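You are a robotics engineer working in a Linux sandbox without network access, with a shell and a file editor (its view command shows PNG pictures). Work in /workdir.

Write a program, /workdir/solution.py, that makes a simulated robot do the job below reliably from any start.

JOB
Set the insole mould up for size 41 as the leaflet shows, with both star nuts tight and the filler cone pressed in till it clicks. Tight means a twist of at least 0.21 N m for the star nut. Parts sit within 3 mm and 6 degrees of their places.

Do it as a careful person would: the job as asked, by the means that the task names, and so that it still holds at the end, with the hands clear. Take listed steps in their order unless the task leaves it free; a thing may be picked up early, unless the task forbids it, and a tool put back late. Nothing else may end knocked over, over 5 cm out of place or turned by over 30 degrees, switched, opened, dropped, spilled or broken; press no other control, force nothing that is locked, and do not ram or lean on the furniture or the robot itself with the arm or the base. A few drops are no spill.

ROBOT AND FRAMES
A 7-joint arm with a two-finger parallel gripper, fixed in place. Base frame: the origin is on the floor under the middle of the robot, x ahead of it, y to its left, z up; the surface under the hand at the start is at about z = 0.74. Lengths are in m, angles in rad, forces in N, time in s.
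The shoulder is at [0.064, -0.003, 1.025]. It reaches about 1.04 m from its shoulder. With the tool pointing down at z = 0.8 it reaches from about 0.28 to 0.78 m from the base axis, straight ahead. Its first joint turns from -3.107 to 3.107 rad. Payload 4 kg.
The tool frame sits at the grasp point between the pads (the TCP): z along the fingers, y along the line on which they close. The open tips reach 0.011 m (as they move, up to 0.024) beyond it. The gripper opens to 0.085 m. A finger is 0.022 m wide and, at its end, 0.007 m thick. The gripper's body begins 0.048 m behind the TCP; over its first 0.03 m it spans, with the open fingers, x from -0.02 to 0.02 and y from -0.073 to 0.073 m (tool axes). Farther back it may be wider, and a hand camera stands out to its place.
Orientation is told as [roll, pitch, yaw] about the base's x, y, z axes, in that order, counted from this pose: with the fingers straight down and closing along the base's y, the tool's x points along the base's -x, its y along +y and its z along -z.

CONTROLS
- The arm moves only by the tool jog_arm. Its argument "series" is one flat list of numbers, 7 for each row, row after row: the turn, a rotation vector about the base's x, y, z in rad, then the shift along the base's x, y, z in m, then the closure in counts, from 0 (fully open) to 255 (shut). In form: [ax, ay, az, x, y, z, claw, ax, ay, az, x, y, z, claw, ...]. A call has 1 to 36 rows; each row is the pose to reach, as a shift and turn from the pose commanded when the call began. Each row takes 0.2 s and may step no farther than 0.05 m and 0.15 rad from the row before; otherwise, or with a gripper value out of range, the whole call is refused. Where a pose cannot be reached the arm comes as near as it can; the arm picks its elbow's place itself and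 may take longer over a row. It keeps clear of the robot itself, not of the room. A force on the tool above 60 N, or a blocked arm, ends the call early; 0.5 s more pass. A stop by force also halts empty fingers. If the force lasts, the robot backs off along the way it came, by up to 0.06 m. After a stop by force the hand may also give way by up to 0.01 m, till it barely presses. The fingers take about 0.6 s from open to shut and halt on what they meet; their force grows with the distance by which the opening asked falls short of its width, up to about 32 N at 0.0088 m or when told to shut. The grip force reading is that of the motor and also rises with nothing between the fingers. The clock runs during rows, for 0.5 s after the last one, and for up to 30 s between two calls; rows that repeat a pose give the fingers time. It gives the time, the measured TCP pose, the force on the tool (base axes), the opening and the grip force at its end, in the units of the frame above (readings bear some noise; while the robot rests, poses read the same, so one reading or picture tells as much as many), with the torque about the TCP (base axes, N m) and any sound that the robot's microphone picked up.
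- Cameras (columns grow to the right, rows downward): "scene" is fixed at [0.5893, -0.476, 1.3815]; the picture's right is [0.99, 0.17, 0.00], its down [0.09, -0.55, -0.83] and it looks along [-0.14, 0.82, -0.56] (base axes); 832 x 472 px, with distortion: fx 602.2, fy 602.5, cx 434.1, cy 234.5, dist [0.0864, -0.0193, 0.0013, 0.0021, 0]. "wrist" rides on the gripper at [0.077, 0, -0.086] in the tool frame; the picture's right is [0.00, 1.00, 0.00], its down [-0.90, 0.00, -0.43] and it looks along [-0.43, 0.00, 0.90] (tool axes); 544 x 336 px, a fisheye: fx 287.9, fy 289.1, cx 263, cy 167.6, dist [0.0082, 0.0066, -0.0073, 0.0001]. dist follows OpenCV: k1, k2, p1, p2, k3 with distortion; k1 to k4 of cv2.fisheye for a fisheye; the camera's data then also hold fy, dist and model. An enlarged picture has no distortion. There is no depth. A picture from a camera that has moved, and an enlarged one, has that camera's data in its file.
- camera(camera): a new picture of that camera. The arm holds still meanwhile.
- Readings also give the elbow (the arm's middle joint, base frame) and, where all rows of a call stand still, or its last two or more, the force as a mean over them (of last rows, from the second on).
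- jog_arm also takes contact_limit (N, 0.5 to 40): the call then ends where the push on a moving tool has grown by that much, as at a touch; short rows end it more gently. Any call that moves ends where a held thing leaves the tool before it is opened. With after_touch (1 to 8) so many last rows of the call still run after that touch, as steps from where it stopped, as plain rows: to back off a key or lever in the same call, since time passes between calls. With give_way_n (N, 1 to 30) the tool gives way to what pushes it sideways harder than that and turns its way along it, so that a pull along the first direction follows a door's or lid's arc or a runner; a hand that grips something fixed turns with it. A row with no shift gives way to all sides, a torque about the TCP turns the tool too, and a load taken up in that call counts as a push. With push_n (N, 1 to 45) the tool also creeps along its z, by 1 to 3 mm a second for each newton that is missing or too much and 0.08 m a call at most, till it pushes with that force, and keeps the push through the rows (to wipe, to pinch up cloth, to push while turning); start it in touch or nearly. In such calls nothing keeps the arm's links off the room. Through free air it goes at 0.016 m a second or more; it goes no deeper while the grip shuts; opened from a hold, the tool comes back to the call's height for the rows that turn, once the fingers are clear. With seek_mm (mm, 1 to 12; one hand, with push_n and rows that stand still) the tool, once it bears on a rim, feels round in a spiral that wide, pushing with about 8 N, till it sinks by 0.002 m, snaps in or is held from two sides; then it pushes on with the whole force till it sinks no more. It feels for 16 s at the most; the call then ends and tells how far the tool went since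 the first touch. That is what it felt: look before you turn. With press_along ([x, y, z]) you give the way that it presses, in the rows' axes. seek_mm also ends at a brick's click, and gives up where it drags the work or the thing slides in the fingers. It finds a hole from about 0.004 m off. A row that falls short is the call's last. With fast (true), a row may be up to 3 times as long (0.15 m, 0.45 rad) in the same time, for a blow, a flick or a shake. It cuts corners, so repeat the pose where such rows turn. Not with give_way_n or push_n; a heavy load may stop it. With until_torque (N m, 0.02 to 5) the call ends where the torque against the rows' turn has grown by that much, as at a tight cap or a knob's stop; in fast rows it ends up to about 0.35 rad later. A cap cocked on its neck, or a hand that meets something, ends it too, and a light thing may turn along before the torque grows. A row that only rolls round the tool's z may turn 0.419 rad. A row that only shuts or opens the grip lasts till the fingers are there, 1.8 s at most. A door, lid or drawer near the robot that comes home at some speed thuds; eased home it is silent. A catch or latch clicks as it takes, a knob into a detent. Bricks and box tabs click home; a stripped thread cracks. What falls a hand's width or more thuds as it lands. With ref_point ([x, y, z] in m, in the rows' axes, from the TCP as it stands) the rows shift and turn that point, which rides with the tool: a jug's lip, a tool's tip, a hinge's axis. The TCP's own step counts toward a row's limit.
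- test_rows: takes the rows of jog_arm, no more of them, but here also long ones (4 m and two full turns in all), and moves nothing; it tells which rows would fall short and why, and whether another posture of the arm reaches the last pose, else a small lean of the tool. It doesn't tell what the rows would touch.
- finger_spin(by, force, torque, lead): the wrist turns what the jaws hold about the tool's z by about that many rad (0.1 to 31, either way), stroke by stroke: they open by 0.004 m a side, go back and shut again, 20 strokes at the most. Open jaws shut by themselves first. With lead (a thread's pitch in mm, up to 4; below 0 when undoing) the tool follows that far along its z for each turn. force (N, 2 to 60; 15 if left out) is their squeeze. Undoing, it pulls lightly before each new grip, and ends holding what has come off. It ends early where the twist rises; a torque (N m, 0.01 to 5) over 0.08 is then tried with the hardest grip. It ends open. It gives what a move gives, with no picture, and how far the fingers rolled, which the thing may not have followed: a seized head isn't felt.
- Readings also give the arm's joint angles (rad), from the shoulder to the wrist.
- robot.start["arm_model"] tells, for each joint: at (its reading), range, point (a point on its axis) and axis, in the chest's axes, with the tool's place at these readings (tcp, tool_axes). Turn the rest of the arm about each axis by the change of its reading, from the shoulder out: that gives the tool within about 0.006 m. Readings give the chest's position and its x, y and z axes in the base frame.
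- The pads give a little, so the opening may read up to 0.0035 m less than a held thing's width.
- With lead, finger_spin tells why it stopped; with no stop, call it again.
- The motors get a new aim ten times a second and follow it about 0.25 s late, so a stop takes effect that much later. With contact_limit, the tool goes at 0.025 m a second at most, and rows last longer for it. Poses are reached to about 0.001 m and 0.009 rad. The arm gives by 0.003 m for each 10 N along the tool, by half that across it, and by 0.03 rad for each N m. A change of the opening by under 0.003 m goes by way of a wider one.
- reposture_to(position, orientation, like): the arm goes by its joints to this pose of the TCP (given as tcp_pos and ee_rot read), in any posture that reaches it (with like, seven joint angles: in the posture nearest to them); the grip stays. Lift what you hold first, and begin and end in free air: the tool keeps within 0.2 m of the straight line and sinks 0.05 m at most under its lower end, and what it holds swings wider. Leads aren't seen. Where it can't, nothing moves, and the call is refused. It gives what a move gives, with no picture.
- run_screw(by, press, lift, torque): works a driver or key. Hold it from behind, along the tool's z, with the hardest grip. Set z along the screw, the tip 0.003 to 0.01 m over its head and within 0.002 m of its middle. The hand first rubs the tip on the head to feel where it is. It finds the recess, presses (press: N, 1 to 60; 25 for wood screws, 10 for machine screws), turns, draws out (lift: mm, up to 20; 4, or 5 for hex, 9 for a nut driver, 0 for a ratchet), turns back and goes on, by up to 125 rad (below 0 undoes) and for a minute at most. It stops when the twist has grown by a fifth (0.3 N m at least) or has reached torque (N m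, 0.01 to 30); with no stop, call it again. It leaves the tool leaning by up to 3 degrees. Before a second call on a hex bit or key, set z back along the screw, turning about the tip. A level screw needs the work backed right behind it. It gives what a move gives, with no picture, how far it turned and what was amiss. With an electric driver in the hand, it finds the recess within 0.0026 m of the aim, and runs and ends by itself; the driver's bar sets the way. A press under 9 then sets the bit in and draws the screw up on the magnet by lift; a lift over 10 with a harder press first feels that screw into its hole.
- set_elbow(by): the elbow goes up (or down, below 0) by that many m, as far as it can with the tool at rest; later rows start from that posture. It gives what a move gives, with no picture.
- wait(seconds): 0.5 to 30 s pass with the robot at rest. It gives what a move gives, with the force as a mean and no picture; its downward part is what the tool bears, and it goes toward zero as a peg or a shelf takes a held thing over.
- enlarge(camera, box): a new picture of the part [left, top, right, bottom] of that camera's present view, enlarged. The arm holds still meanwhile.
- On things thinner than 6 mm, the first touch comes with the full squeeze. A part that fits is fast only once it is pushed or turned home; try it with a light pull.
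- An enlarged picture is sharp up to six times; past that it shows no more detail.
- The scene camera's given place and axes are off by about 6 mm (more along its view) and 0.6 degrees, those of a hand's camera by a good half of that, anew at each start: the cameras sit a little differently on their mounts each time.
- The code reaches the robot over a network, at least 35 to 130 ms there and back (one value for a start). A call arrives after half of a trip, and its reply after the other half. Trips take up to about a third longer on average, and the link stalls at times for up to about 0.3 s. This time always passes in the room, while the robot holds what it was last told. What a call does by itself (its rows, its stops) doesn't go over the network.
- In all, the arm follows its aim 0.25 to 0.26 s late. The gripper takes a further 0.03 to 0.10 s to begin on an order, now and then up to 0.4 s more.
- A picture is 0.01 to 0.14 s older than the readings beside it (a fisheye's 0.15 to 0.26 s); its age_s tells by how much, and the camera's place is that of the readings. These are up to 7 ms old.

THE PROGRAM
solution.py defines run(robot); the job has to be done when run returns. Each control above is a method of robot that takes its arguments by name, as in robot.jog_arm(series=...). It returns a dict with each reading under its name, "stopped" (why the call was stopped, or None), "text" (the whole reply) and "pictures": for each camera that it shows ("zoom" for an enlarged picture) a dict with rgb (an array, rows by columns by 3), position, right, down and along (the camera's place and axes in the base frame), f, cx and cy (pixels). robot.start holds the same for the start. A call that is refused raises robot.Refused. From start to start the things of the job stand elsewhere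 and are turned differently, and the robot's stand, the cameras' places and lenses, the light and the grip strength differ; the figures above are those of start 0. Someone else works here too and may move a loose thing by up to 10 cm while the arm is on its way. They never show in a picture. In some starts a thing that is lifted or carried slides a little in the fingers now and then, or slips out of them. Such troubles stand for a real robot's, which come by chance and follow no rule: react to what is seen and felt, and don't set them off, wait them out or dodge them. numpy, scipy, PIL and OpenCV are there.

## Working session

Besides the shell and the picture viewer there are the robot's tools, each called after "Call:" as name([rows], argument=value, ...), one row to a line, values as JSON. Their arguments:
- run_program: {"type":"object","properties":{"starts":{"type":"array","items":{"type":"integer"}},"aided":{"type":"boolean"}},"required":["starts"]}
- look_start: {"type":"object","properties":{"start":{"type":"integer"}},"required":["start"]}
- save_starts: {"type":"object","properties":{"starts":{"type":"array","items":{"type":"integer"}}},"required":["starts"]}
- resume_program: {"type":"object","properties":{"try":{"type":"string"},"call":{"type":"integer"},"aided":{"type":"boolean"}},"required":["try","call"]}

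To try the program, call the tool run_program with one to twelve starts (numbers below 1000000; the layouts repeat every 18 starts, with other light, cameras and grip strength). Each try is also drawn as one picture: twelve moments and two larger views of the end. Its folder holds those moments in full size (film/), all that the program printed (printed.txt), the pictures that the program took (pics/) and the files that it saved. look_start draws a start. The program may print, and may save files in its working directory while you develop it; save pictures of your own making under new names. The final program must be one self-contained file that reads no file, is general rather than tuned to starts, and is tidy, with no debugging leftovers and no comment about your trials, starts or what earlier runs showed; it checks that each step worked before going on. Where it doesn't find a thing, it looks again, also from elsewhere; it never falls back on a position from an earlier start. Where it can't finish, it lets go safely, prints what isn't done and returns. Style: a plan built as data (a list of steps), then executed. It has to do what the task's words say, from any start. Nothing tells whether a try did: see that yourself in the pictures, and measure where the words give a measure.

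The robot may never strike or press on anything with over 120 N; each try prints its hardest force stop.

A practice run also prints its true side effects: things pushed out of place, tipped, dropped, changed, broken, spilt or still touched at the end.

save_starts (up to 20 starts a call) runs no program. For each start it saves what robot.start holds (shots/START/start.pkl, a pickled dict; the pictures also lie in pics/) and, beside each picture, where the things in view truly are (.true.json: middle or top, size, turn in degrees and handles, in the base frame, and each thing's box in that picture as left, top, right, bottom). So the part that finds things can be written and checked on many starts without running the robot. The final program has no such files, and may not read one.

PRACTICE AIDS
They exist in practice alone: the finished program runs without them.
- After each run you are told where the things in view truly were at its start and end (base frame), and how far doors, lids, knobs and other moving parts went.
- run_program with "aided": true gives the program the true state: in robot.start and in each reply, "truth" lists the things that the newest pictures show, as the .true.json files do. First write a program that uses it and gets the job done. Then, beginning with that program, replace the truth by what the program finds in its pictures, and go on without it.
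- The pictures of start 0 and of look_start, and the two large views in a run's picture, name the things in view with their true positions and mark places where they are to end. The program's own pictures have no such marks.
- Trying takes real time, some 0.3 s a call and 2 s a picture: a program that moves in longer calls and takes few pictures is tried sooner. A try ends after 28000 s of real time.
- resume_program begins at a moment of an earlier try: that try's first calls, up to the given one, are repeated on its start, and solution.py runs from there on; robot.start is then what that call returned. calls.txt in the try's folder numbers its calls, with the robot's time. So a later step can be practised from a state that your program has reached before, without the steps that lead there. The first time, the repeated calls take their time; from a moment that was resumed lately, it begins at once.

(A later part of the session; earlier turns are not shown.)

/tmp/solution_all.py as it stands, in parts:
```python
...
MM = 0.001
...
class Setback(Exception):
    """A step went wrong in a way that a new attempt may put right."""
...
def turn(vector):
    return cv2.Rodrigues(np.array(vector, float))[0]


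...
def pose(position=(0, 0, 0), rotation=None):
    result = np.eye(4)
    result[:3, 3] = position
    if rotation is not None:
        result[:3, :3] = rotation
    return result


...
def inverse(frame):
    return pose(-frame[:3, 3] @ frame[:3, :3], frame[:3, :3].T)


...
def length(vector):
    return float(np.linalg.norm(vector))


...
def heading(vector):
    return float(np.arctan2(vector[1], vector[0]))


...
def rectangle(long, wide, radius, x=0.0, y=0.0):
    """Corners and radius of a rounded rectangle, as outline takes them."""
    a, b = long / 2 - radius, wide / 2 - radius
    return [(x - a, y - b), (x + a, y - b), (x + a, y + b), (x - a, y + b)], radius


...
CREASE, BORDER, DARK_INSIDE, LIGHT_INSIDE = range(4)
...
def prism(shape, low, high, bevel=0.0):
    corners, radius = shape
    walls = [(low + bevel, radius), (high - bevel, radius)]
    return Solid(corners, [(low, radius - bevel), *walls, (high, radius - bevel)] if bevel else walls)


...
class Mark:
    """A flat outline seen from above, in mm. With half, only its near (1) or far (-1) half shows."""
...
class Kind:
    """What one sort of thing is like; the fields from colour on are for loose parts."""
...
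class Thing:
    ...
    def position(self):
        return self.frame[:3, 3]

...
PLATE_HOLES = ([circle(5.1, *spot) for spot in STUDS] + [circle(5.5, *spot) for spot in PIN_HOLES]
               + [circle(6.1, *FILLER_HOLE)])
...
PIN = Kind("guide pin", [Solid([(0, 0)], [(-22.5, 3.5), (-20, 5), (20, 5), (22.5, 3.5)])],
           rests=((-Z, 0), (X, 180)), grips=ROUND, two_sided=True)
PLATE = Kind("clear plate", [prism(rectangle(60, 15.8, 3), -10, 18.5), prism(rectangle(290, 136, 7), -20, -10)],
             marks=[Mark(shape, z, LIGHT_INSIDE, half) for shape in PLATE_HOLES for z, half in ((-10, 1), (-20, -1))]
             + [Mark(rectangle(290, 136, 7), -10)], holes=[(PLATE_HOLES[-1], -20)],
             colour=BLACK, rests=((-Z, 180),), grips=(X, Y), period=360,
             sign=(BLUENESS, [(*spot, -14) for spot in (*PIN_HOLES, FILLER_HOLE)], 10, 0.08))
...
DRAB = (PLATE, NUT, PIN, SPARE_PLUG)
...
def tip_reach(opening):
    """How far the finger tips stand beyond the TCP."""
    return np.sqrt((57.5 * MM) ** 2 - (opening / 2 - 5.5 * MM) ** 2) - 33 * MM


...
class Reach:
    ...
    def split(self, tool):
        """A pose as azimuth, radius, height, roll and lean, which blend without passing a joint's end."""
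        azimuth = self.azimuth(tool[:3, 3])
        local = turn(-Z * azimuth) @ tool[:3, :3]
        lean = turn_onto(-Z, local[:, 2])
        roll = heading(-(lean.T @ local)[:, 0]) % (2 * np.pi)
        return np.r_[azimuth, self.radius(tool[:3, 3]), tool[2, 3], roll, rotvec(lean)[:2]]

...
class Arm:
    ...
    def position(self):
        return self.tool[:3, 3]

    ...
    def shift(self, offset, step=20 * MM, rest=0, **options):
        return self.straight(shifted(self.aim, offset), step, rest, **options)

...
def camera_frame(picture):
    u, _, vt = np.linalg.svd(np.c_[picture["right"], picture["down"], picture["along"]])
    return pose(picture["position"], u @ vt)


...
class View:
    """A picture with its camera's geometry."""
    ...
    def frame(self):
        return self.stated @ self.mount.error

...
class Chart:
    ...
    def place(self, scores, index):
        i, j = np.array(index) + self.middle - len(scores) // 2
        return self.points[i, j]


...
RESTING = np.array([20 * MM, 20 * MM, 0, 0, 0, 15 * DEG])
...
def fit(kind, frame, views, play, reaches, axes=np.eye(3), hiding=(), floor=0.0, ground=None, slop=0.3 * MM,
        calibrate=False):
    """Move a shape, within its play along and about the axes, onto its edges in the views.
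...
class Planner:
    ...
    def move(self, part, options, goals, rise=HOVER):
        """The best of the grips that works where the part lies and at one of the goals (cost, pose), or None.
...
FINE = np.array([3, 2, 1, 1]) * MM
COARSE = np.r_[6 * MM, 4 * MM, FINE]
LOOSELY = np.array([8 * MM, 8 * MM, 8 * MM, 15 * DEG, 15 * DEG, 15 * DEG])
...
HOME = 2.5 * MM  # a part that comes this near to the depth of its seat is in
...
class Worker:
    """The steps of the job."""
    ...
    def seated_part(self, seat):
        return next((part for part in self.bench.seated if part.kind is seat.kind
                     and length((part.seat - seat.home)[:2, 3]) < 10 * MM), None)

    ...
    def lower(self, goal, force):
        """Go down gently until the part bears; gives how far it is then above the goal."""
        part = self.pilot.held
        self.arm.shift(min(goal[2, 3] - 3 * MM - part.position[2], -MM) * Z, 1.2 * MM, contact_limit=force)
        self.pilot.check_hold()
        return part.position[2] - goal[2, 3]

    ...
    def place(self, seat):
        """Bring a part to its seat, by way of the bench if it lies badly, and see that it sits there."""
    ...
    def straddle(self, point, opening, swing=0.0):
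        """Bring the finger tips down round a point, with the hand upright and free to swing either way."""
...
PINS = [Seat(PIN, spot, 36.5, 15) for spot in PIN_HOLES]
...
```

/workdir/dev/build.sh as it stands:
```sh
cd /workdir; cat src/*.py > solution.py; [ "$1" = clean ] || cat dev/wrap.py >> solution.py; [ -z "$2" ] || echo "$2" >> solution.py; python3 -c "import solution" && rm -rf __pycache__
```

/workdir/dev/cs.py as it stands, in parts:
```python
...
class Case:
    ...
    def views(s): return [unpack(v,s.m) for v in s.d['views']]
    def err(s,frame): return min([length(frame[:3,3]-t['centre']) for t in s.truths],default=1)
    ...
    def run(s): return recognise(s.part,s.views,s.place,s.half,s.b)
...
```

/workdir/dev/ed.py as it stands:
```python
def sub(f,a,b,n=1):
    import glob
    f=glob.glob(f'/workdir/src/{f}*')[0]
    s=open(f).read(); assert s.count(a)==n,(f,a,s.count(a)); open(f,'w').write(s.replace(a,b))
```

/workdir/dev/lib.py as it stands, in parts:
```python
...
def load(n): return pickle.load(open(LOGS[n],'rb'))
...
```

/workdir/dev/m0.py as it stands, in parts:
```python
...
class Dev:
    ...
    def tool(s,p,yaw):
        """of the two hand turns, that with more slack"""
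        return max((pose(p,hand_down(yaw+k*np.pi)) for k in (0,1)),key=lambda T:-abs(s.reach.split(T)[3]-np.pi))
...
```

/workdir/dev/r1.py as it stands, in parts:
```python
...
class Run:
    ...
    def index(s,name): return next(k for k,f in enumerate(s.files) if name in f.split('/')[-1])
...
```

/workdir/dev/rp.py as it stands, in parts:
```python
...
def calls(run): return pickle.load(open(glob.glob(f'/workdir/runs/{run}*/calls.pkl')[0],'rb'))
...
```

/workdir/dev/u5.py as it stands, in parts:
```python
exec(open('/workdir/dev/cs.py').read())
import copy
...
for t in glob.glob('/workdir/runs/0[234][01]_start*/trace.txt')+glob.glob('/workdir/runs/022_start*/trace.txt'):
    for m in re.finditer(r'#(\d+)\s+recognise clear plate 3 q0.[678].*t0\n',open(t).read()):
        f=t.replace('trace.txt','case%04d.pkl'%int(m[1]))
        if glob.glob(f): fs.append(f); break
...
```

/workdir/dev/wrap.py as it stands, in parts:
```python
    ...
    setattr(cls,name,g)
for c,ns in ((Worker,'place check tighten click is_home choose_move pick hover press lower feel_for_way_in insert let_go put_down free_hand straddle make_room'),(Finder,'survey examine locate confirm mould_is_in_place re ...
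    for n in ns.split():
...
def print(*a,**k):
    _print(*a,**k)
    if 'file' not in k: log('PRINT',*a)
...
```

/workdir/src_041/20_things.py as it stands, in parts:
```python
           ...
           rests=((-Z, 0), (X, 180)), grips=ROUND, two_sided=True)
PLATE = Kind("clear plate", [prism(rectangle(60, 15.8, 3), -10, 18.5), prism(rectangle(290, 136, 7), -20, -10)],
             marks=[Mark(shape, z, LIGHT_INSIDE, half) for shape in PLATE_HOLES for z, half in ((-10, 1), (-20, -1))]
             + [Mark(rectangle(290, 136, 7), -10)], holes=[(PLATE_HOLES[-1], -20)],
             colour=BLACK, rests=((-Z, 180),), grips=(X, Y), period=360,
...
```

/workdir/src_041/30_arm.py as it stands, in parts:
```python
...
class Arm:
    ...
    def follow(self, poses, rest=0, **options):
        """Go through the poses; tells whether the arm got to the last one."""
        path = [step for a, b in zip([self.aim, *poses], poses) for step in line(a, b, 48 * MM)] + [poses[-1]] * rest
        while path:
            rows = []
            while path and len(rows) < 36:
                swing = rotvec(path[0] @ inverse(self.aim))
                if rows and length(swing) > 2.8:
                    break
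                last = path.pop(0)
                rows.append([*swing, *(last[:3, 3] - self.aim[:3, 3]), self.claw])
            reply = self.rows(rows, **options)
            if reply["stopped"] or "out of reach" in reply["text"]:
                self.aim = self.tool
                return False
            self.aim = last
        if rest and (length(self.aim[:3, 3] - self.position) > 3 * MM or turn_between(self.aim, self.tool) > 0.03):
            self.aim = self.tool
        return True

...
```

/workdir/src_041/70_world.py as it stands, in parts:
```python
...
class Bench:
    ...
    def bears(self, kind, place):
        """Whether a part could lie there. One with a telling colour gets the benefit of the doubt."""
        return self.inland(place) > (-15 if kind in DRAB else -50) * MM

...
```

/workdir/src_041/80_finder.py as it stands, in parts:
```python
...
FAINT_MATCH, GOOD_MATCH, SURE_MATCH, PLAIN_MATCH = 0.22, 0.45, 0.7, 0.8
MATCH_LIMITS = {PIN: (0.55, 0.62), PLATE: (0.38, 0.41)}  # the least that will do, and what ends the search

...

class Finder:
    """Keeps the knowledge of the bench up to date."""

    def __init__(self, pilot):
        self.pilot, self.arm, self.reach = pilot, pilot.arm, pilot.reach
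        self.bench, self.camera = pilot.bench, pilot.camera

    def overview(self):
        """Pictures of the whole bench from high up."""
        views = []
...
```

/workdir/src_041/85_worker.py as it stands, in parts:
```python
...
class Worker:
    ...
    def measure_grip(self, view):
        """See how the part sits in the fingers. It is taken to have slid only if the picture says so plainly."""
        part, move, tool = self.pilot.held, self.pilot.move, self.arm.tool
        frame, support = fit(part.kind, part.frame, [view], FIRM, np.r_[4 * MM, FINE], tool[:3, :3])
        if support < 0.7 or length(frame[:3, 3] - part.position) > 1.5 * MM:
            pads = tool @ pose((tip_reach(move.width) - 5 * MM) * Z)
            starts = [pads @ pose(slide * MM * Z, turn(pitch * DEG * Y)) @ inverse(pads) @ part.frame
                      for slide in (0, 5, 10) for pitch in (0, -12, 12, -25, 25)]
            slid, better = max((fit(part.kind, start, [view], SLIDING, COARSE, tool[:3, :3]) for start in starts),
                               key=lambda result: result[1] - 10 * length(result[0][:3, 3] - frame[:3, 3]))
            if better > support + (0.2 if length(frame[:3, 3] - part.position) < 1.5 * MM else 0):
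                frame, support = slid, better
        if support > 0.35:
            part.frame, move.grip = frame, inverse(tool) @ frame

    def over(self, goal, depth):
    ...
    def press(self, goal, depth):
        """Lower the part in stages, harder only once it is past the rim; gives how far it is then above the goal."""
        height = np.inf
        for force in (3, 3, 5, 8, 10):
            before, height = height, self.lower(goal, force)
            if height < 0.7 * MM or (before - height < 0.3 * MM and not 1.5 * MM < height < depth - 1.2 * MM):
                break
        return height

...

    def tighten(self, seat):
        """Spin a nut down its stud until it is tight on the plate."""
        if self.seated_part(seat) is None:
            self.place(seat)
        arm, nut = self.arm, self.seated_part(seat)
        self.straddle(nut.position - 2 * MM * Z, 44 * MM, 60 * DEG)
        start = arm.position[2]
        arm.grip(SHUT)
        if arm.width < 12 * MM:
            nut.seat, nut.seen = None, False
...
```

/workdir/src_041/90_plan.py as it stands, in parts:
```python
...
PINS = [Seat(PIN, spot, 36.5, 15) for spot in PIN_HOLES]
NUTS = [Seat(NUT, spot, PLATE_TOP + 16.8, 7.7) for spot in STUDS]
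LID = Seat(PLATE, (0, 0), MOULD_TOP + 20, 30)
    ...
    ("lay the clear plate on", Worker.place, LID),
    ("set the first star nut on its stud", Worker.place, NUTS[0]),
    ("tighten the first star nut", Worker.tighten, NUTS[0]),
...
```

```bash
cd /workdir; cat > dev/u7.py <<'EOF'
exec(open('/workdir/dev/u5.py').read().split('class Part')[0])
def plate(top,rim,hole,L=60,W=15.8,r=3):
    return Kind("clear plate", [prism(rectangle(L, W, r), -10, top), prism(rectangle(290, 136, 7), -20, -10)],
             marks=[Mark(shape, z, LIGHT_INSIDE, half) for shape in PLATE_HOLES for z, half in ((hole, 1), (-20, -1))]
             + [Mark(rectangle(290, 136, 7), rim)])
data=[]
for f in fs:
    c=Case(f); t=c.truths[0]; T=pose(t['centre'],turn(Z*heading(c.frame[:,0]))); d=f.rsplit('/',1)[0]
    tr=open(d+'/trace.txt').read(); n0=int(f[-8:-4])
    m=[m for m in re.finditer(r'#(\d+)\s+fit confirm clear plate s([\d.]+).*err\[(.*?)\]',tr) if int(m[1])>n0]
    if not m: continue
    n=int(m[0][1]); pf=[p for k in (n,n+1,n-1) for p in glob.glob(d+'/pics/%03d_wrist.png'%k)]
    if not pf: continue
    meta=json.load(open(pf[0][:-3]+'json')); v0=c.views[0]; off=inverse(v0.tool)@v0.stated
    v=View({**meta,'rgb':np.ascontiguousarray(cv2.imread(pf[0])[...,::-1])},c.m,camera_frame(meta)@inverse(off),29*MM)
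    if length(v.tool[:2,3]-T[:2,3])>.012: continue
    data.append((c,T,v))
print(len(data))
for args in ((18.5,-10,-10),(17,-12,-12),(17,-12,-12,59.5,15.4),(18.5,-12,-12,59.2,15.2),(18.5,-10,-10,59.2,15.2),(20,-10,-10,59,15),(16.5,-12,-12)):
    K=plate(*args); A=[]
    for c,T,v in data:
        G,s=fit(K,T,c.views,LOOSELY,COARSE); H,s2=fit(K,G,[v],RESTING,np.r_[4*MM,FINE]); J,s3=fit(K,T,[v],RESTING,np.r_[4*MM,FINE])
        R=v.tool[:3,:3]
        A.append((*((G-T)[:3,3]@R/MM*(1,1,-1)),s,*((H-T)[:3,3]@R/MM)[:2],s2,*((J-T)[:3,3]@R/MM)[:2],s3))
    A=np.array(A); print(args,'\n  mean',A.mean(0),'\n  std ',A.std(0))
EOF
python3 dev/u7.py
```

```text
21
0
(18.5, -10, -10) 
  mean nan 
  std  nan
(17, -12, -12) 
  mean nan 
  std  nan
(17, -12, -12, 59.5, 15.4) 
  mean nan 
  std  nan
(18.5, -12, -12, 59.2, 15.2) 
  mean nan 
  std  nan
(18.5, -10, -10, 59.2, 15.2) 
  mean nan 
  std  nan
(20, -10, -10, 59, 15) 
  mean nan 
  std  nan
(16.5, -12, -12) 
  mean nan 
  std  nan/workdir/dev/u7.py:25: RuntimeWarning: Mean of empty slice.
  A=np.array(A); print(args,'\n  mean',A.mean(0),'\n  std ',A.std(0))
numpy/_core/_methods.py:144: RuntimeWarning: invalid value encountered in scalar divide
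  ret = ret.dtype.type(ret / rcount)
numpy/_core/_methods.py:222: RuntimeWarning: Degrees of freedom <= 0 for slice
  ret = _var(a, axis=axis, dtype=dtype, out=out, ddof=ddof,
numpy/_core/_methods.py:180: RuntimeWarning: invalid value encountered in divide
  arrmean = um.true_divide(arrmean, div, out=arrmean,
numpy/_core/_methods.py:214: RuntimeWarning: invalid value encountered in scalar divide
  ret = ret.dtype.type(ret / rcount)
```

```bash
cd /workdir; ls runs/041_start3/pics | grep png | tr '\n' ' ' | cut -c1-700; echo; sed -n 40,72p runs/041_start3/calls.txt | tr '\n' ';'
```

```text
000_scene.png 000_wrist.png 005_wrist.png 007_wrist.png 009_wrist.png 012_wrist.png 014_wrist.png 017_zoom.png 019_zoom.png 022_zoom.png 024_zoom.png 027_zoom.png 029_zoom.png 032_zoom.png 034_zoom.png 037_zoom.png 039_zoom.png 042_zoom.png 044_zoom.png 047_zoom.png 049_zoom.png 052_zoom.png 054_zoom.png 057_zoom.png 059_wrist.png 062_wrist.png 065_wrist.png 070_wrist.png 084_wrist.png 087_wrist.png 099_wrist.png 104_zoom.png 113_zoom.png 121_zoom.png 123_zoom.png 125_zoom.png 130_zoom.png 138_zoom.png 145_zoom.png 147_zoom.png 150_zoom.png 154_zoom.png 163_zoom.png 174_zoom.png 177_zoom.png 179_zoom.png 185_zoom.png 193_zoom.png 201_zoom.png 203_zoom.png 205_zoom.png 211_zoom.png 220_zoom.p

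40 64.0 s enlarge;41 66.6 s jog_arm;42 66.7 s enlarge;43 69.0 s jog_arm;44 69.0 s enlarge;45 73.4 s jog_arm;46 73.5 s enlarge;47 77.5 s jog_arm;48 77.7 s camera;49 86.6 s jog_arm;50 86.6 s camera;51 91.7 s jog_arm;52 91.7 s camera;53 98.6 s jog_arm;54 100.8 s jog_arm;55 102.0 s jog_arm;56 102.0 s camera;57 103.5 s jog_arm;58 105.0 s jog_arm;59 106.2 s jog_arm;60 107.3 s jog_arm;61 108.5 s jog_arm;62 109.4 s jog_arm;63 111.5 s jog_arm;64 119.5 s jog_arm;65 127.0 s jog_arm;66 127.0 s camera;67 129.0 s jog_arm;68 130.2 s jog_arm;69 130.2 s camera;70 132.0 s jog_arm;71 133.1 s jog_arm;72 136.8 s jog_arm;
```

```bash
cd /workdir; python3 - <<'EOF'
s=open('dev/u7.py').read()
s=s.replace("pf=[p for k in (n,n+1,n-1) for p in glob.glob(d+'/pics/%03d_wrist.png'%k)]",
"cams=[int(l.split()[0]) for l in open(d+'/calls.txt') if re.search('camera|enlarge',l)]; allp=sorted([p for p in glob.glob(d+'/pics/*.png') if '/000_' not in p],key=lambda p:int(p.split('/')[-1].split('_')[0])); pf=[allp[cams.index(n)]] if n in cams else []")
open('dev/u7.py','w').write(s)
EOF
python3 dev/u7.py
```

```text
21
18
(18.5, -10, -10) 
  mean [-0.06 -0.09 -1.85  0.81 -0.83 -0.4   0.71  0.2  -0.38  0.69] 
  std  [0.23 0.42 0.71 0.07 1.15 0.94 0.06 0.91 0.97 0.06]
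(17, -12, -12) 
  mean [-0.13 -0.06 -0.29  0.84 -0.62 -0.37  0.75 -0.43 -0.41  0.78] 
  std  [0.28 0.4  0.68 0.07 0.97 0.97 0.08 0.84 0.96 0.06]
(17, -12, -12, 59.5, 15.4) 
  mean [-0.13 -0.06 -0.24  0.84 -0.55 -0.36  0.77 -0.47 -0.39  0.81] 
  std  [0.27 0.39 0.71 0.07 0.97 0.96 0.09 0.78 0.94 0.07]
(18.5, -12, -12, 59.2, 15.2) 
  mean [-0.1  -0.05 -0.48  0.84 -0.42 -0.39  0.75 -0.2  -0.39  0.8 ] 
  std  [0.24 0.39 0.8  0.07 0.84 0.95 0.09 0.72 0.93 0.06]
(18.5, -10, -10, 59.2, 15.2) 
  mean [-0.1  -0.07 -1.68  0.82 -0.67 -0.37  0.75  0.24 -0.38  0.76] 
  std  [0.23 0.4  0.71 0.07 1.04 0.95 0.07 0.78 0.93 0.05]
(20, -10, -10, 59, 15) 
  mean [-0.06 -0.06 -1.92  0.83 -0.35 -0.39  0.72  0.51 -0.38  0.74] 
  std  [0.18 0.41 0.8  0.07 0.95 0.91 0.08 0.71 0.92 0.05]
(16.5, -12, -12) 
  mean [-0.14 -0.09 -0.25  0.84 -0.76 -0.36  0.75 -0.57 -0.41  0.78] 
  std  [0.28 0.44 0.67 0.07 1.   0.97 0.08 0.84 0.95 0.06]
```

```bash
cd /workdir; sed -i 's/^for args in .*/for args in ((18.5,-12,-12,59.2,15.4),(18.5,-12.5,-12.5,59,15.4),(18.5,-13,-12,59,15.4)):/; s/^    A=np.array(A); print(args/    A=np.array(A); print(A) if args[1]==-12 else 0; print(args/' dev/u7.py; python3 dev/u7.py
```

```text
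21
18
[[ 0.12 -0.42  0.42  0.88  1.47  0.14  0.82  1.3   0.16  0.81]
 [-0.27  0.19 -0.02  0.85 -0.96 -1.04  0.82 -1.03 -1.06  0.81]
 [-0.22  0.34  0.09  0.88 -0.79  0.59  0.82 -0.8   0.59  0.8 ]
 [-0.76 -0.36 -1.21  0.69 -1.57 -1.72  0.57 -1.06 -1.72  0.69]
 [ 0.34  0.12 -1.34  0.84  1.35  1.55  0.77  1.58  1.4   0.88]
 [-0.25 -0.15 -0.56  0.69 -0.04 -1.64  0.65  0.01 -1.45  0.66]
 [-0.11 -0.69  0.68  0.86  0.57 -0.22  0.82  0.32 -0.21  0.84]
 [-0.33 -0.24 -2.    0.65 -0.92  0.37  0.63  0.24  0.56  0.68]
 [-0.   -0.37  0.23  0.89  0.3  -1.71  0.78  0.03 -1.6   0.79]
 [-0.06 -0.22 -0.98  0.88 -0.78 -1.58  0.66 -0.36 -1.65  0.75]
 [-0.17  0.45 -1.36  0.86 -0.59  0.41  0.69 -0.09  0.34  0.83]
 [-0.29  0.2  -0.96  0.87 -1.57 -0.42  0.73 -1.11 -0.58  0.81]
 [-0.05  0.44 -0.77  0.88 -1.05  0.73  0.73 -0.75  0.61  0.78]
 [ 0.21 -0.43  0.25  0.92 -0.87  0.4   0.85 -0.88  0.39  0.85]
 [ 0.12  0.26 -1.14  0.88 -0.7   0.21  0.73 -0.18  0.06  0.84]
 [-0.13 -0.46  0.51  0.86 -0.09 -1.57  0.85 -0.39 -1.58  0.81]
 [ 0.01  0.53  0.01  0.85 -0.56 -0.86  0.78 -0.55 -0.87  0.79]
 [-0.27  0.28  0.05  0.88 -0.01 -0.57  0.79 -0.1  -0.57  0.77]]
(18.5, -12, -12, 59.2, 15.4) 
  mean [-0.12 -0.03 -0.45  0.84 -0.38 -0.38  0.75 -0.21 -0.4   0.79] 
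  std  [0.24 0.37 0.77 0.08 0.84 0.97 0.08 0.73 0.94 0.06]
(18.5, -12.5, -12.5, 59, 15.4) 
  mean [-0.12 -0.02 -0.13  0.84 -0.24 -0.39  0.73 -0.18 -0.37  0.75] 
  std  [0.22 0.37 0.76 0.08 0.81 0.97 0.08 0.73 0.94 0.06]
(18.5, -13, -12, 59, 15.4) 
  mean [-0.12 -0.   -0.01  0.83 -0.14 -0.4   0.72 -0.1  -0.36  0.72] 
  std  [0.21 0.37 0.72 0.08 0.81 0.97 0.08 0.74 0.93 0.07]
```

```bash
cd /workdir; cat dev/ed.py; cat > /tmp/e1.py <<'EOF'
exec(open('/workdir/dev/ed.py').read())
sub('20','''prism(rectangle(60, 15.8, 3), -10, 18.5)''','''prism(rectangle(59.2, 15.4, 3), -10, 18.5)''')
sub('20','''for z, half in ((-10, 1), (-20, -1))]
             + [Mark(rectangle(290, 136, 7), -10)]''','''for z, half in ((-12, 1), (-20, -1))]
             + [Mark(rectangle(290, 136, 7), -12)]''')
sub('80','''class Finder:
''','''def revised(part, frame):
    """A part's pose after one more close look, which does not take in the plate's ends and so tells less of it."""
    slight = part.kind is PLATE and length(frame[:3, 3] - part.position) < 2.5 * MM
    return pose(part.position, frame[:3, :3]) if slight else frame


class Finder:
''')
sub('80','''            return False
        part.frame = frame
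        return True

    def fit_base''','''            return False
        part.frame = revised(part, frame)
        return True

    def fit_base''')
sub('85','''            part.frame, move.grip = frame, inverse(tool) @ frame
''','''            part.frame = revised(part, frame)
            move.grip = inverse(tool) @ part.frame
''')
EOF
python3 /tmp/e1.py; cat > dev/u8.py <<'EOF'
exec(open('/workdir/dev/cs.py').read())
import multiprocessing as mp
fs=[]
for t in sorted(glob.glob('/workdir/runs/0[234]*_start*/trace.txt')):
    if '/020_' in t or '/021_' in t: continue
    for m in re.finditer(r'#(\d+)\s+recognise clear plate',open(t).read()):
        f=t.replace('trace.txt','case%04d.pkl'%int(m[1]))
        if glob.glob(f): fs.append(f)
def job(f):
    c=Case(f); M=c.run(); return c.name,c.n,c.q,c.err(c.frame),M.quality,c.err(M.frame)
cv2.setNumThreads(1); print(len(fs))
with mp.Pool(2) as P:
    for r in P.imap(job,fs): print('%s n%d old q%.2f e%.1f new q%.2f e%.1f'%(*r[:3],r[3]*1e3,r[4],r[5]*1e3),flush=True)
EOF
timeout 550 python3 dev/u8.py
```

```text
def sub(f,a,b,n=1):
    import glob
    f=glob.glob(f'/workdir/src/{f}*')[0]
    s=open(f).read(); assert s.count(a)==n,(f,a,s.count(a)); open(f,'w').write(s.replace(a,b))
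226
022/72/0052 n1 old q0.62 e0.8 new q0.79 e0.6
022/72/0057 n3 old q0.74 e1.3 new q0.79 e0.5
022/72/0510 n1 old q0.24 e59.5 new q0.26 e59.9
022/72/0514 n1 old q0.36 e9.0 new q0.72 e0.7
022/72/0518 n3 old q0.68 e2.2 new q0.70 e1.0
022/73/0048 n1 old q0.70 e2.5 new q0.72 e1.3
022/73/0052 n3 old q0.62 e1.5 new q0.66 e0.7
022/74/0048 n1 old q0.61 e0.6 new q0.83 e0.6
022/74/0053 n3 old q0.77 e1.2 new q0.81 e0.4
022/75/0048 n1 old q0.65 e1.2 new q0.66 e1.0
022/75/0052 n3 old q0.76 e1.6 new q0.80 e0.6
022/75/0660 n1 old q0.27 e36.5 new q0.31 e38.2
022/75/0664 n1 old q0.18 e242.4 new q0.20 e246.8
022/75/0666 n1 old q0.19 e117.7 new q0.20 e118.6
022/75/0668 n1 old q0.38 e19.2 new q0.40 e9.8
022/75/0672 n3 old q0.27 e14.3 new q0.72 e0.5
022/75/0685 n1 old q0.18 e642.1 new q0.21 e655.1
022/75/0687 n1 old q0.14 e605.6 new q0.19 e608.1
022/75/0689 n1 old q0.19 e586.4 new q0.34 e544.3
022/75/0691 n1 old q0.33 e119.0 new q0.35 e118.8
022/75/0695 n3 old q0.30 e141.2 new q0.33 e116.2
022/75/0697 n1 old q0.18 e75.8 new q0.22 e89.9
022/75/0699 n1 old q0.26 e44.8 new q0.27 e45.1
022/75/0701 n1 old q0.27 e31.6 new q0.27 e31.4
022/75/0703 n1 old q0.23 e86.3 new q0.24 e68.5
022/75/0705 n1 old q0.37 e117.4 new q0.38 e145.5
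022/75/0709 n3 old q0.31 e117.4 new q0.33 e117.1
022/75/0711 n1 old q0.27 e49.7 new q0.28 e22.5
022/75/0715 n1 old q0.19 e67.1 new q0.24 e67.9
022/75/0717 n1 old q0.30 e43.4 new q0.30 e20.2
022/75/0729 n1 old q0.19 e654.4 new q0.20 e655.0
022/75/0731 n1 old q0.20 e588.0 new q0.31 e552.5
022/75/0734 n1 old q0.23 e25.2 new q0.26 e49.7
022/75/0738 n1 old q0.25 e64.1 new q0.26 e64.6
022/75/0740 n1 old q0.30 e43.4 new q0.31 e19.4
022/75/0752 n1 old q0.18 e641.1 new q0.19 e639.8
022/75/0754 n1 old q0.20 e587.8 new q0.31 e551.7
022/75/0757 n1 old q0.23 e49.7 new q0.26 e43.8
022/75/0761 n1 old q0.26 e64.4 new q0.26 e63.3
022/75/0763 n1 old q0.29 e43.4 new q0.30 e43.5
022/75/0775 n1 old q0.18 e654.3 new q0.20 e655.0
022/75/0777 n1 old q0.16 e590.1 new q0.21 e592.1
022/75/0779 n1 old q0.18 e589.9 new q0.33 e545.2
022/75/0781 n1 old q0.34 e119.2 new q0.33 e118.1
022/75/0785 n3 old q0.32 e114.3 new q0.33 e126.1
022/75/0787 n1 old q0.19 e75.5 new q0.23 e58.0
022/75/0789 n1 old q0.27 e31.4 new q0.29 e30.8
022/75/0791 n1 old q0.32 e29.1 new q0.32 e29.4
022/75/0795 n3 old q0.29 e21.1 new q0.76 e0.7
022/75/0797 n1 old q0.24 e42.3 new q0.23 e38.0
022/75/0799 n1 old q0.45 e119.3 new q0.39 e119.9
022/75/0803 n3 old q0.35 e117.9 new q0.35 e117.8
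022/75/0805 n1 old q0.31 e20.8 new q0.33 e12.3
022/75/0809 n3 old q0.28 e20.7 new q0.71 e1.0
022/75/0813 n1 old q0.28 e64.9 new q0.26 e64.4
022/75/0815 n1 old q0.30 e49.5 new q0.33 e19.3
022/75/0819 n3 old q0.35 e27.3 new q0.69 e0.9
022/75/0831 n1 old q0.19 e654.6 new q0.20 e655.5
022/75/0833 n1 old q0.21 e588.1 new q0.30 e552.2
022/75/0836 n1 old q0.26 e49.6 new q0.25 e49.8
022/75/0840 n1 old q0.26 e65.7 new q0.24 e68.1
022/75/0842 n1 old q0.30 e43.5 new q0.33 e20.2
022/75/0846 n3 old q0.33 e6.7 new q0.74 e0.6
022/75/0858 n1 old q0.18 e654.3 new q0.20 e642.2
022/75/0860 n1 old q0.16 e421.5 new q0.18 e420.2
022/75/0862 n1 old q0.20 e588.7 new q0.30 e553.2
022/75/0864 n1 old q0.34 e117.8 new q0.33 e118.3
022/75/0868 n3 old q0.32 e114.9 new q0.32 e114.5
022/75/0870 n1 old q0.18 e93.6 new q0.24 e221.7
022/75/0872 n1 old q0.26 e47.8 new q0.26 e45.0
022/75/0874 n1 old q0.32 e29.8 new q0.32 e30.4
022/75/0878 n3 old q0.27 e20.1 new q0.76 e0.8
022/75/0880 n1 old q0.20 e42.3 new q0.23 e42.3
022/75/0882 n1 old q0.44 e119.0 new q0.41 e120.5
022/75/0886 n3 old q0.35 e117.7 new q0.36 e117.3
022/75/0888 n1 old q0.31 e21.8 new q0.34 e12.2
022/75/0892 n3 old q0.27 e20.4 new q0.70 e1.0
022/75/0896 n1 old q0.23 e65.6 new q0.23 e69.3
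022/75/0898 n1 old q0.29 e43.3 new q0.33 e19.3
022/75/0910 n1 old q0.18 e642.5 new q0.20 e643.0
022/75/0912 n1 old q0.15 e557.6 new q0.21 e602.9
022/75/0914 n1 old q0.20 e586.8 new q0.33 e544.2
022/75/0916 n1 old q0.35 e117.9 new q0.34 e117.3
022/75/0920 n3 old q0.31 e114.8 new q0.30 e112.6
022/75/0922 n1 old q0.19 e69.0 new q0.21 e57.5
022/75/0924 n1 old q0.27 e44.9 new q0.28 e44.9
022/75/0926 n1 old q0.31 e29.2 new q0.30 e29.4
022/75/0930 n3 old q0.27 e19.8 new q0.74 e0.5
022/75/0932 n1 old q0.20 e41.6 new q0.23 e39.4
022/75/0934 n1 old q0.46 e119.2 new q0.40 e121.2
022/75/0938 n3 old q0.35 e117.6 new q0.36 e117.5
022/75/0940 n1 old q0.31 e21.7 new q0.34 e12.4
022/75/0944 n3 old q0.43 e7.8 new q0.68 e1.1
022/75/0948 n1 old q0.22 e65.4 new q0.32 e61.5
022/75/0950 n1 old q0.29 e43.4 new q0.32 e20.2
022/75/0962 n1 old q0.19 e654.7 new q0.19 e655.0
022/75/0964 n1 old q0.18 e586.2 new q0.32 e544.1
022/77/0052 n1 old q0.62 e0.4 new q0.83 e0.6
022/77/0056 n3 old q0.77 e1.2 new q0.81 e0.5
022/77/0836 n1 old q0.67 e4.0 new q0.90 e1.2
022/77/0840 n3 old q0.77 e1.1 new q0.82 e0.5
022/78/0052 n1 old q0.63 e0.3 new q0.88 e0.4
022/78/0056 n3 old q0.80 e1.4 new q0.85 e0.6
022/78/0498 n1 old q0.70 e1.9 new q0.79 e1.5
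022/78/0502 n3 old q0.69 e1.3 new q0.73 e1.3
022/80/0048 n1 old q0.62 e14.7 new q0.79 e0.7
022/80/0052 n3 old q0.79 e1.7 new q0.82 e0.6
022/84/0057 n1 old q0.65 e1.2 new q0.90 e0.6
022/84/0061 n3 old q0.77 e2.5 new q0.81 e1.2
022/84/2052 n1 old q0.32 e81.2 new q0.28 e81.5
022/84/2056 n3 old q0.24 e79.5 new q0.22 e56.3
022/84/2060 n1 old q0.21 e260.2 new q0.21 e266.2
022/84/2062 n1 old q0.28 e26.1 new q0.38 e3.7
022/84/2075 n1 old q0.20 e599.8 new q0.21 e600.4
022/84/2079 n1 old q0.31 e79.7 new q0.32 e78.3
022/84/2083 n3 old q0.22 e75.4 new q0.22 e71.3
022/84/2087 n1 old q0.25 e267.2 new q0.25 e261.8
022/84/2089 n1 old q0.28 e25.3 new q0.36 e3.3
022/84/2102 n1 old q0.19 e598.9 new q0.22 e599.8
022/84/2106 n1 old q0.33 e80.5 new q0.34 e82.3
022/84/2110 n3 old q0.26 e79.2 new q0.22 e81.6
022/84/2114 n1 old q0.24 e266.8 new q0.25 e261.2
022/84/2116 n1 old q0.28 e24.8 new q0.33 e2.7
022/84/2129 n1 old q0.19 e600.0 new q0.20 e601.2
022/84/2131 n1 old q0.22 e365.3 new q0.21 e386.1
022/84/2133 n1 old q0.22 e450.0 new q0.24 e450.9
022/84/2135 n1 old q0.12 e139.3 new q0.24 e130.9
022/84/2137 n1 old q0.27 e31.7 new q0.29 e31.6
022/84/2139 n1 old q0.33 e24.1 new q0.33 e29.4
022/84/2143 n3 old q0.32 e27.6 new q0.63 e0.8
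022/84/2145 n1 old q0.20 e31.9 new q0.25 e31.9
```

```bash
cd /workdir; sed -i "s/recognise clear plate',open/recognise clear plate 3',open/; s#if '/020_' in t or '/021_' in t: continue#if '/020_' in t or '/021_' in t or '022_start7' in t: continue#" dev/u8.py; timeout 570 python3 dev/u8.py
```

```text
40
022/80/0052 n3 old q0.79 e1.7 new q0.82 e0.6
022/84/0061 n3 old q0.77 e2.5 new q0.81 e1.2
022/84/2056 n3 old q0.24 e79.5 new q0.22 e56.3
022/84/2083 n3 old q0.22 e75.4 new q0.22 e71.3
022/84/2110 n3 old q0.26 e79.2 new q0.22 e81.6
022/84/2143 n3 old q0.32 e27.6 new q0.63 e0.8
022/84/2151 n3 old q0.23 e89.5 new q0.25 e91.1
022/84/2167 n3 old q0.29 e51.1 new q0.68 e1.0
022/84/2188 n3 old q0.21 e75.3 new q0.23 e71.0
022/84/2219 n3 old q0.22 e75.2 new q0.25 e73.2
022/84/2246 n3 old q0.26 e74.3 new q0.26 e73.1
022/84/2279 n3 old q0.32 e26.9 new q0.64 e0.9
022/84/2287 n3 old q0.23 e87.7 new q0.24 e85.9
022/84/2301 n3 old q0.24 e24.5 new q0.67 e1.0
022/87/0052 n3 old q0.73 e1.4 new q0.75 e1.0
022/88/0053 n3 old q0.77 e2.3 new q0.80 e1.0
022/88/0862 n3 old q0.26 e99.7 new q0.27 e68.0
022/88/0872 n3 old q0.45 e1.8 new q0.62 e1.2
022/88/0889 n3 old q0.27 e83.8 new q0.27 e85.4
022/88/0899 n3 old q0.46 e1.9 new q0.61 e0.5
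025/78/0248 n3 old q0.79 e2.6 new q0.82 e1.5
026/78/0060 n3 old q0.78 e2.5 new q0.80 e1.0
027/80/0060 n3 old q0.74 e2.2 new q0.80 e1.0
028/84/0170 n3 old q0.73 e0.9 new q0.78 e0.2
029/88/0058 n3 old q0.77 e1.7 new q0.81 e0.4
031/40/0062 n3 old q0.75 e1.6 new q0.79 e0.2
031/41/0052 n3 old q0.73 e2.4 new q0.77 e1.5
031/43/0060 n3 old q0.60 e3.5 new q0.62 e0.8
031/44/0052 n3 old q0.78 e2.3 new q0.81 e1.1
031/46/0057 n3 old q0.64 e2.4 new q0.68 e0.4
031/46/0420 n3 old q0.69 e1.6 new q0.60 e2.4
031/47/0184 n3 old q0.75 e0.9 new q0.79 e0.7
031/50/0053 n3 old q0.77 e1.2 new q0.81 e0.4
031/50/0270 n3 old q0.66 e2.2 new q0.70 e1.0
031/52/0057 n3 old q0.77 e1.3 new q0.82 e0.6
031/52/0304 n3 old q0.75 e0.9 new q0.81 e0.7
041/10/0053 n3 old q0.65 e2.4 new q0.68 e0.9
041/15/0052 n3 old q0.81 e1.1 new q0.83 e0.5
041/3/0052 n3 old q0.74 e1.5 new q0.76 e0.7
041/8/0052 n3 old q0.78 e2.4 new q0.80 e1.4
```

```bash
cd /workdir; cat > /tmp/e2.py <<'EOF'
exec(open('/workdir/dev/ed.py').read())
sub('80','PLATE: (0.38, 0.41)}','PLATE: (0.4, 0.5)}')
sub('85','''        for force in (3, 3, 5, 8, 10):
            before, height = height, self.lower(goal, force)
''','''        for force in (3, 3, 5, 8, 10):
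            before, height = height, self.lower(goal, force if height < 20 * MM else 3)
''')
sub('85','''    def tighten(self, seat):
''','''    def push_home(self, seat):
        """Feel for the top of a pin, and press it down if the plate has drawn it up."""
        if self.seated_part(seat) is None:
            self.place(seat)
        arm, pin = self.arm, self.seated_part(seat)
        top = pin.position + PIN.height(pin.frame) * Z
        self.straddle(top + 20 * MM * Z, 0)
        height = 20 * MM
        for force in (2, 5, 10):
            arm.shift(-(height + 5 * MM) * Z, 1.2 * MM, contact_limit=force)
            height = arm.position[2] - tip_reach(0) - top[2]
            if height < 1.5 * MM:
                break
        arm.shift(20 * MM * Z, 5 * MM, rest=2)
        if height < -3.5 * MM:
            pin.seat, pin.seen = None, False
        if not -3.5 * MM < height < HOME:
            raise Setback("the guide pin is not down in its hole")

    def tighten(self, seat):
''')
sub('90','''NUTS = [''','''PINS_IN_PLATE = [replace(seat, depth=25, base=PLATE) for seat in PINS]
NUTS = [''')
sub('90','''    ("set the first star nut on its stud"''','''    ("see that the first guide pin is still down", Worker.push_home, PINS_IN_PLATE[0]),
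    ("see that the second guide pin is still down", Worker.push_home, PINS_IN_PLATE[1]),
    ("set the first star nut on its stud"''')
sub('70','(-15 if kind in DRAB else -50) * MM','(-15 if kind in DRAB else -100) * MM')
EOF
python3 /tmp/e2.py; sed -i "s/'place check tighten click/'place check push_home tighten click/" dev/wrap.py; grep -n "0.886\|886" runs/042_start13/trace.txt | head -5; grep -n "cone" runs/042_start13/trace.txt | sed -n '1,400p' | grep -n "recognise\|locate\|PRINT" | tail -42 | cut -c1-190
```

```text
16:718:1328 #575    recognise filler cone 1 q0.08 (783.2 231.6 773.5 y54.2 t75.0) err[-102.8 -169.4   18.5] y-38 t75
18:721:1350 #587    recognise filler cone 1 q0.10 (340.0 696.6 778.5 y-140.6 t75.0) err[-546.   295.6   23.5] y-38 t75
20:724:1354 #589    recognise filler cone 1 q0.08 (744.9 332.7 755.5 y-131.9 t75.0) err[-141.1  -68.3    0.5] y-38 t75
22:727:1360 #591    recognise filler cone 1 q0.12 (651.8 319.1 794.5 y-142.5 t75.0) err[-234.2  -81.9   39.5] y-38 t75
24:730:1366 #593    recognise filler cone 1 q0.07 (804.7 205.3 782.5 y0.0 t0.0) err[ -81.3 -195.7   27.5] y-38 t75
26:733:1370 #595    recognise filler cone 1 q0.08 (812.0 194.1 773.5 y50.1 t75.0) err[ -74.  -206.9   18.5] y-38 t75
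27:735:1370 #595 PRINT setback: the filler cone is not in sight
29:738:1370 #595  locate filler cone(824.6 277.6 750.0 y71.5 t74.6)
31:740:1373 #597    recognise filler cone 1 q0.08 (826.0 250.5 773.5 y-133.4 t75.0) err[ -60.  -150.5   18.5] y-38 t75
33:743:1378 #601    recognise filler cone 1 q0.09 (786.2 228.1 773.5 y44.1 t75.0) err[ -99.8 -172.9   18.5] y-38 t75
35:746:1400 #613    recognise filler cone 1 q0.10 (296.7 708.8 778.5 y-69.8 t75.0) err[-589.3  307.8   23.5] y-38 t75
37:749:1404 #615    recognise filler cone 1 q0.10 (741.2 335.4 755.5 y-136.5 t75.0) err[-144.8  -65.6    0.5] y-38 t75
39:752:1409 #617    recognise filler cone 1 q0.10 (651.1 318.9 794.5 y-135.2 t75.0) err[-234.9  -82.1   39.5] y-38 t75
41:755:1416 #619    recognise filler cone 1 q0.11 (801.3 214.3 773.5 y152.3 t75.0) err[ -84.7 -186.7   18.5] y-38 t75
43:758:1420 #621    recognise filler cone 1 q0.09 (811.8 194.6 773.5 y50.2 t75.0) err[ -74.2 -206.4   18.5] y-38 t75
44:760:1420 #621 PRINT setback: the filler cone is not in sight
46:763:1420 #621  locate filler cone(824.6 277.6 750.0 y71.5 t74.6)
48:765:1423 #623    recognise filler cone 1 q0.08 (802.3 278.6 773.5 y-133.4 t75.0) err[ -83.7 -122.4   18.5] y-38 t75
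50:768:1428 #627    recognise filler cone 1 q0.09 (786.4 227.9 773.5 y45.6 t75.0) err[ -99.6 -173.1   18.5] y-38 t75
52:771:1449 #639    recognise filler cone 1 q0.09 (335.2 684.5 787.5 y-179.8 t180.0) err[-550.8  283.5   32.5] y-38 t75
54:774:1454 #641    recognise filler cone 1 q0.08 (743.0 334.4 755.5 y-134.4 t75.0) err[-143.   -66.6    0.5] y-38 t75
56:777:1459 #643    recognise filler cone 1 q0.10 (651.6 318.7 794.5 y-133.4 t75.0) err[-234.4  -82.3   39.5] y-38 t75
58:780:1466 #645    recognise filler cone 1 q0.10 (801.0 213.9 773.5 y154.0 t75.0) err[ -85.  -187.1   18.5] y-38 t75
60:783:1470 #647    recognise filler cone 1 q0.08 (811.7 194.5 773.5 y50.5 t75.0) err[ -74.3 -206.5   18.5] y-38 t75
61:785:1470 #647 PRINT setback: the filler cone is not in sight
63:788:1470 #647  locate filler cone(824.6 277.6 750.0 y71.5 t74.6)
65:790:1473 #649    recognise filler cone 1 q0.05 (796.5 268.3 782.5 y180.0 t180.0) err[ -89.5 -132.7   27.5] y-38 t75
67:793:1478 #653    recognise filler cone 1 q0.09 (785.5 227.5 773.5 y46.0 t75.0) err[-100.5 -173.5   18.5] y-38 t75
69:796:1500 #665    recognise filler cone 1 q0.09 (835.4 374.7 755.5 y-84.4 t75.0) err[-50.6 -26.3   0.5] y-38 t75
71:799:1505 #667    recognise filler cone 1 q0.10 (648.4 322.6 794.5 y-143.8 t75.0) err[-237.6  -78.4   39.5] y-38 t75
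73:802:1512 #669    recognise filler cone 1 q0.06 (805.0 206.5 782.5 y-0.0 t0.0) err[ -81.  -194.5   27.5] y-38 t75
75:805:1516 #671    recognise filler cone 1 q0.08 (812.0 195.3 773.5 y50.5 t75.0) err[ -74.  -205.7   18.5] y-38 t75
76:807:1516 #671 PRINT setback: the filler cone is not in sight
78:810:1516 #671  locate filler cone(824.6 277.6 750.0 y71.5 t74.6)
80:812:1519 #673    recognise filler cone 1 q0.09 (817.3 257.5 755.5 y-133.3 t75.0) err[ -68.7 -143.5    0.5] y-38 t75
82:815:1524 #677    recognise filler cone 1 q0.08 (786.4 227.8 773.5 y43.5 t75.0) err[ -99.6 -173.2   18.5] y-38 t75
84:818:1546 #689    recognise filler cone 1 q0.10 (297.4 709.7 778.5 y-68.6 t75.0) err[-588.6  308.7   23.5] y-38 t75
86:821:1551 #691    recognise filler cone 1 q0.09 (741.8 335.3 755.5 y-134.5 t75.0) err[-144.2  -65.7    0.5] y-38 t75
88:824:1556 #693    recognise filler cone 1 q0.12 (651.8 319.0 794.5 y-140.8 t75.0) err[-234.2  -82.    39.5] y-38 t75
90:827:1564 #695    recognise filler cone 1 q0.08 (712.2 201.8 773.5 y23.4 t75.0) err[-173.8 -199.2   18.5] y-38 t75
92:830:1568 #697    recognise filler cone 1 q0.06 (809.9 194.3 773.5 y53.2 t75.0) err[ -76.1 -206.7   18.5] y-38 t75
93:832:1568 #697 PRINT setback: the filler cone is not in sight
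```

```bash
cd /workdir; cat > /tmp/e3.py <<'EOF'
exec(open('/workdir/dev/ed.py').read())
sub('70','(-15 if kind in DRAB else -100) * MM','(-15 if kind in DRAB else -50) * MM')
EOF
python3 /tmp/e3.py; sh dev/build.sh "" "Dev.draw=False; PLAN=[PLAN[0],*PLAN[6:8],*PLAN[9:12]]"; python3 -c "
import solution; print([p[0] for p in solution.PLAN])"; rm -rf __pycache__
```

```text
['find the mould and its parts', 'put in the first guide pin', 'put in the second guide pin', 'lay the clear plate on', 'see that the first guide pin is still down', 'see that the second guide pin is still down']
```

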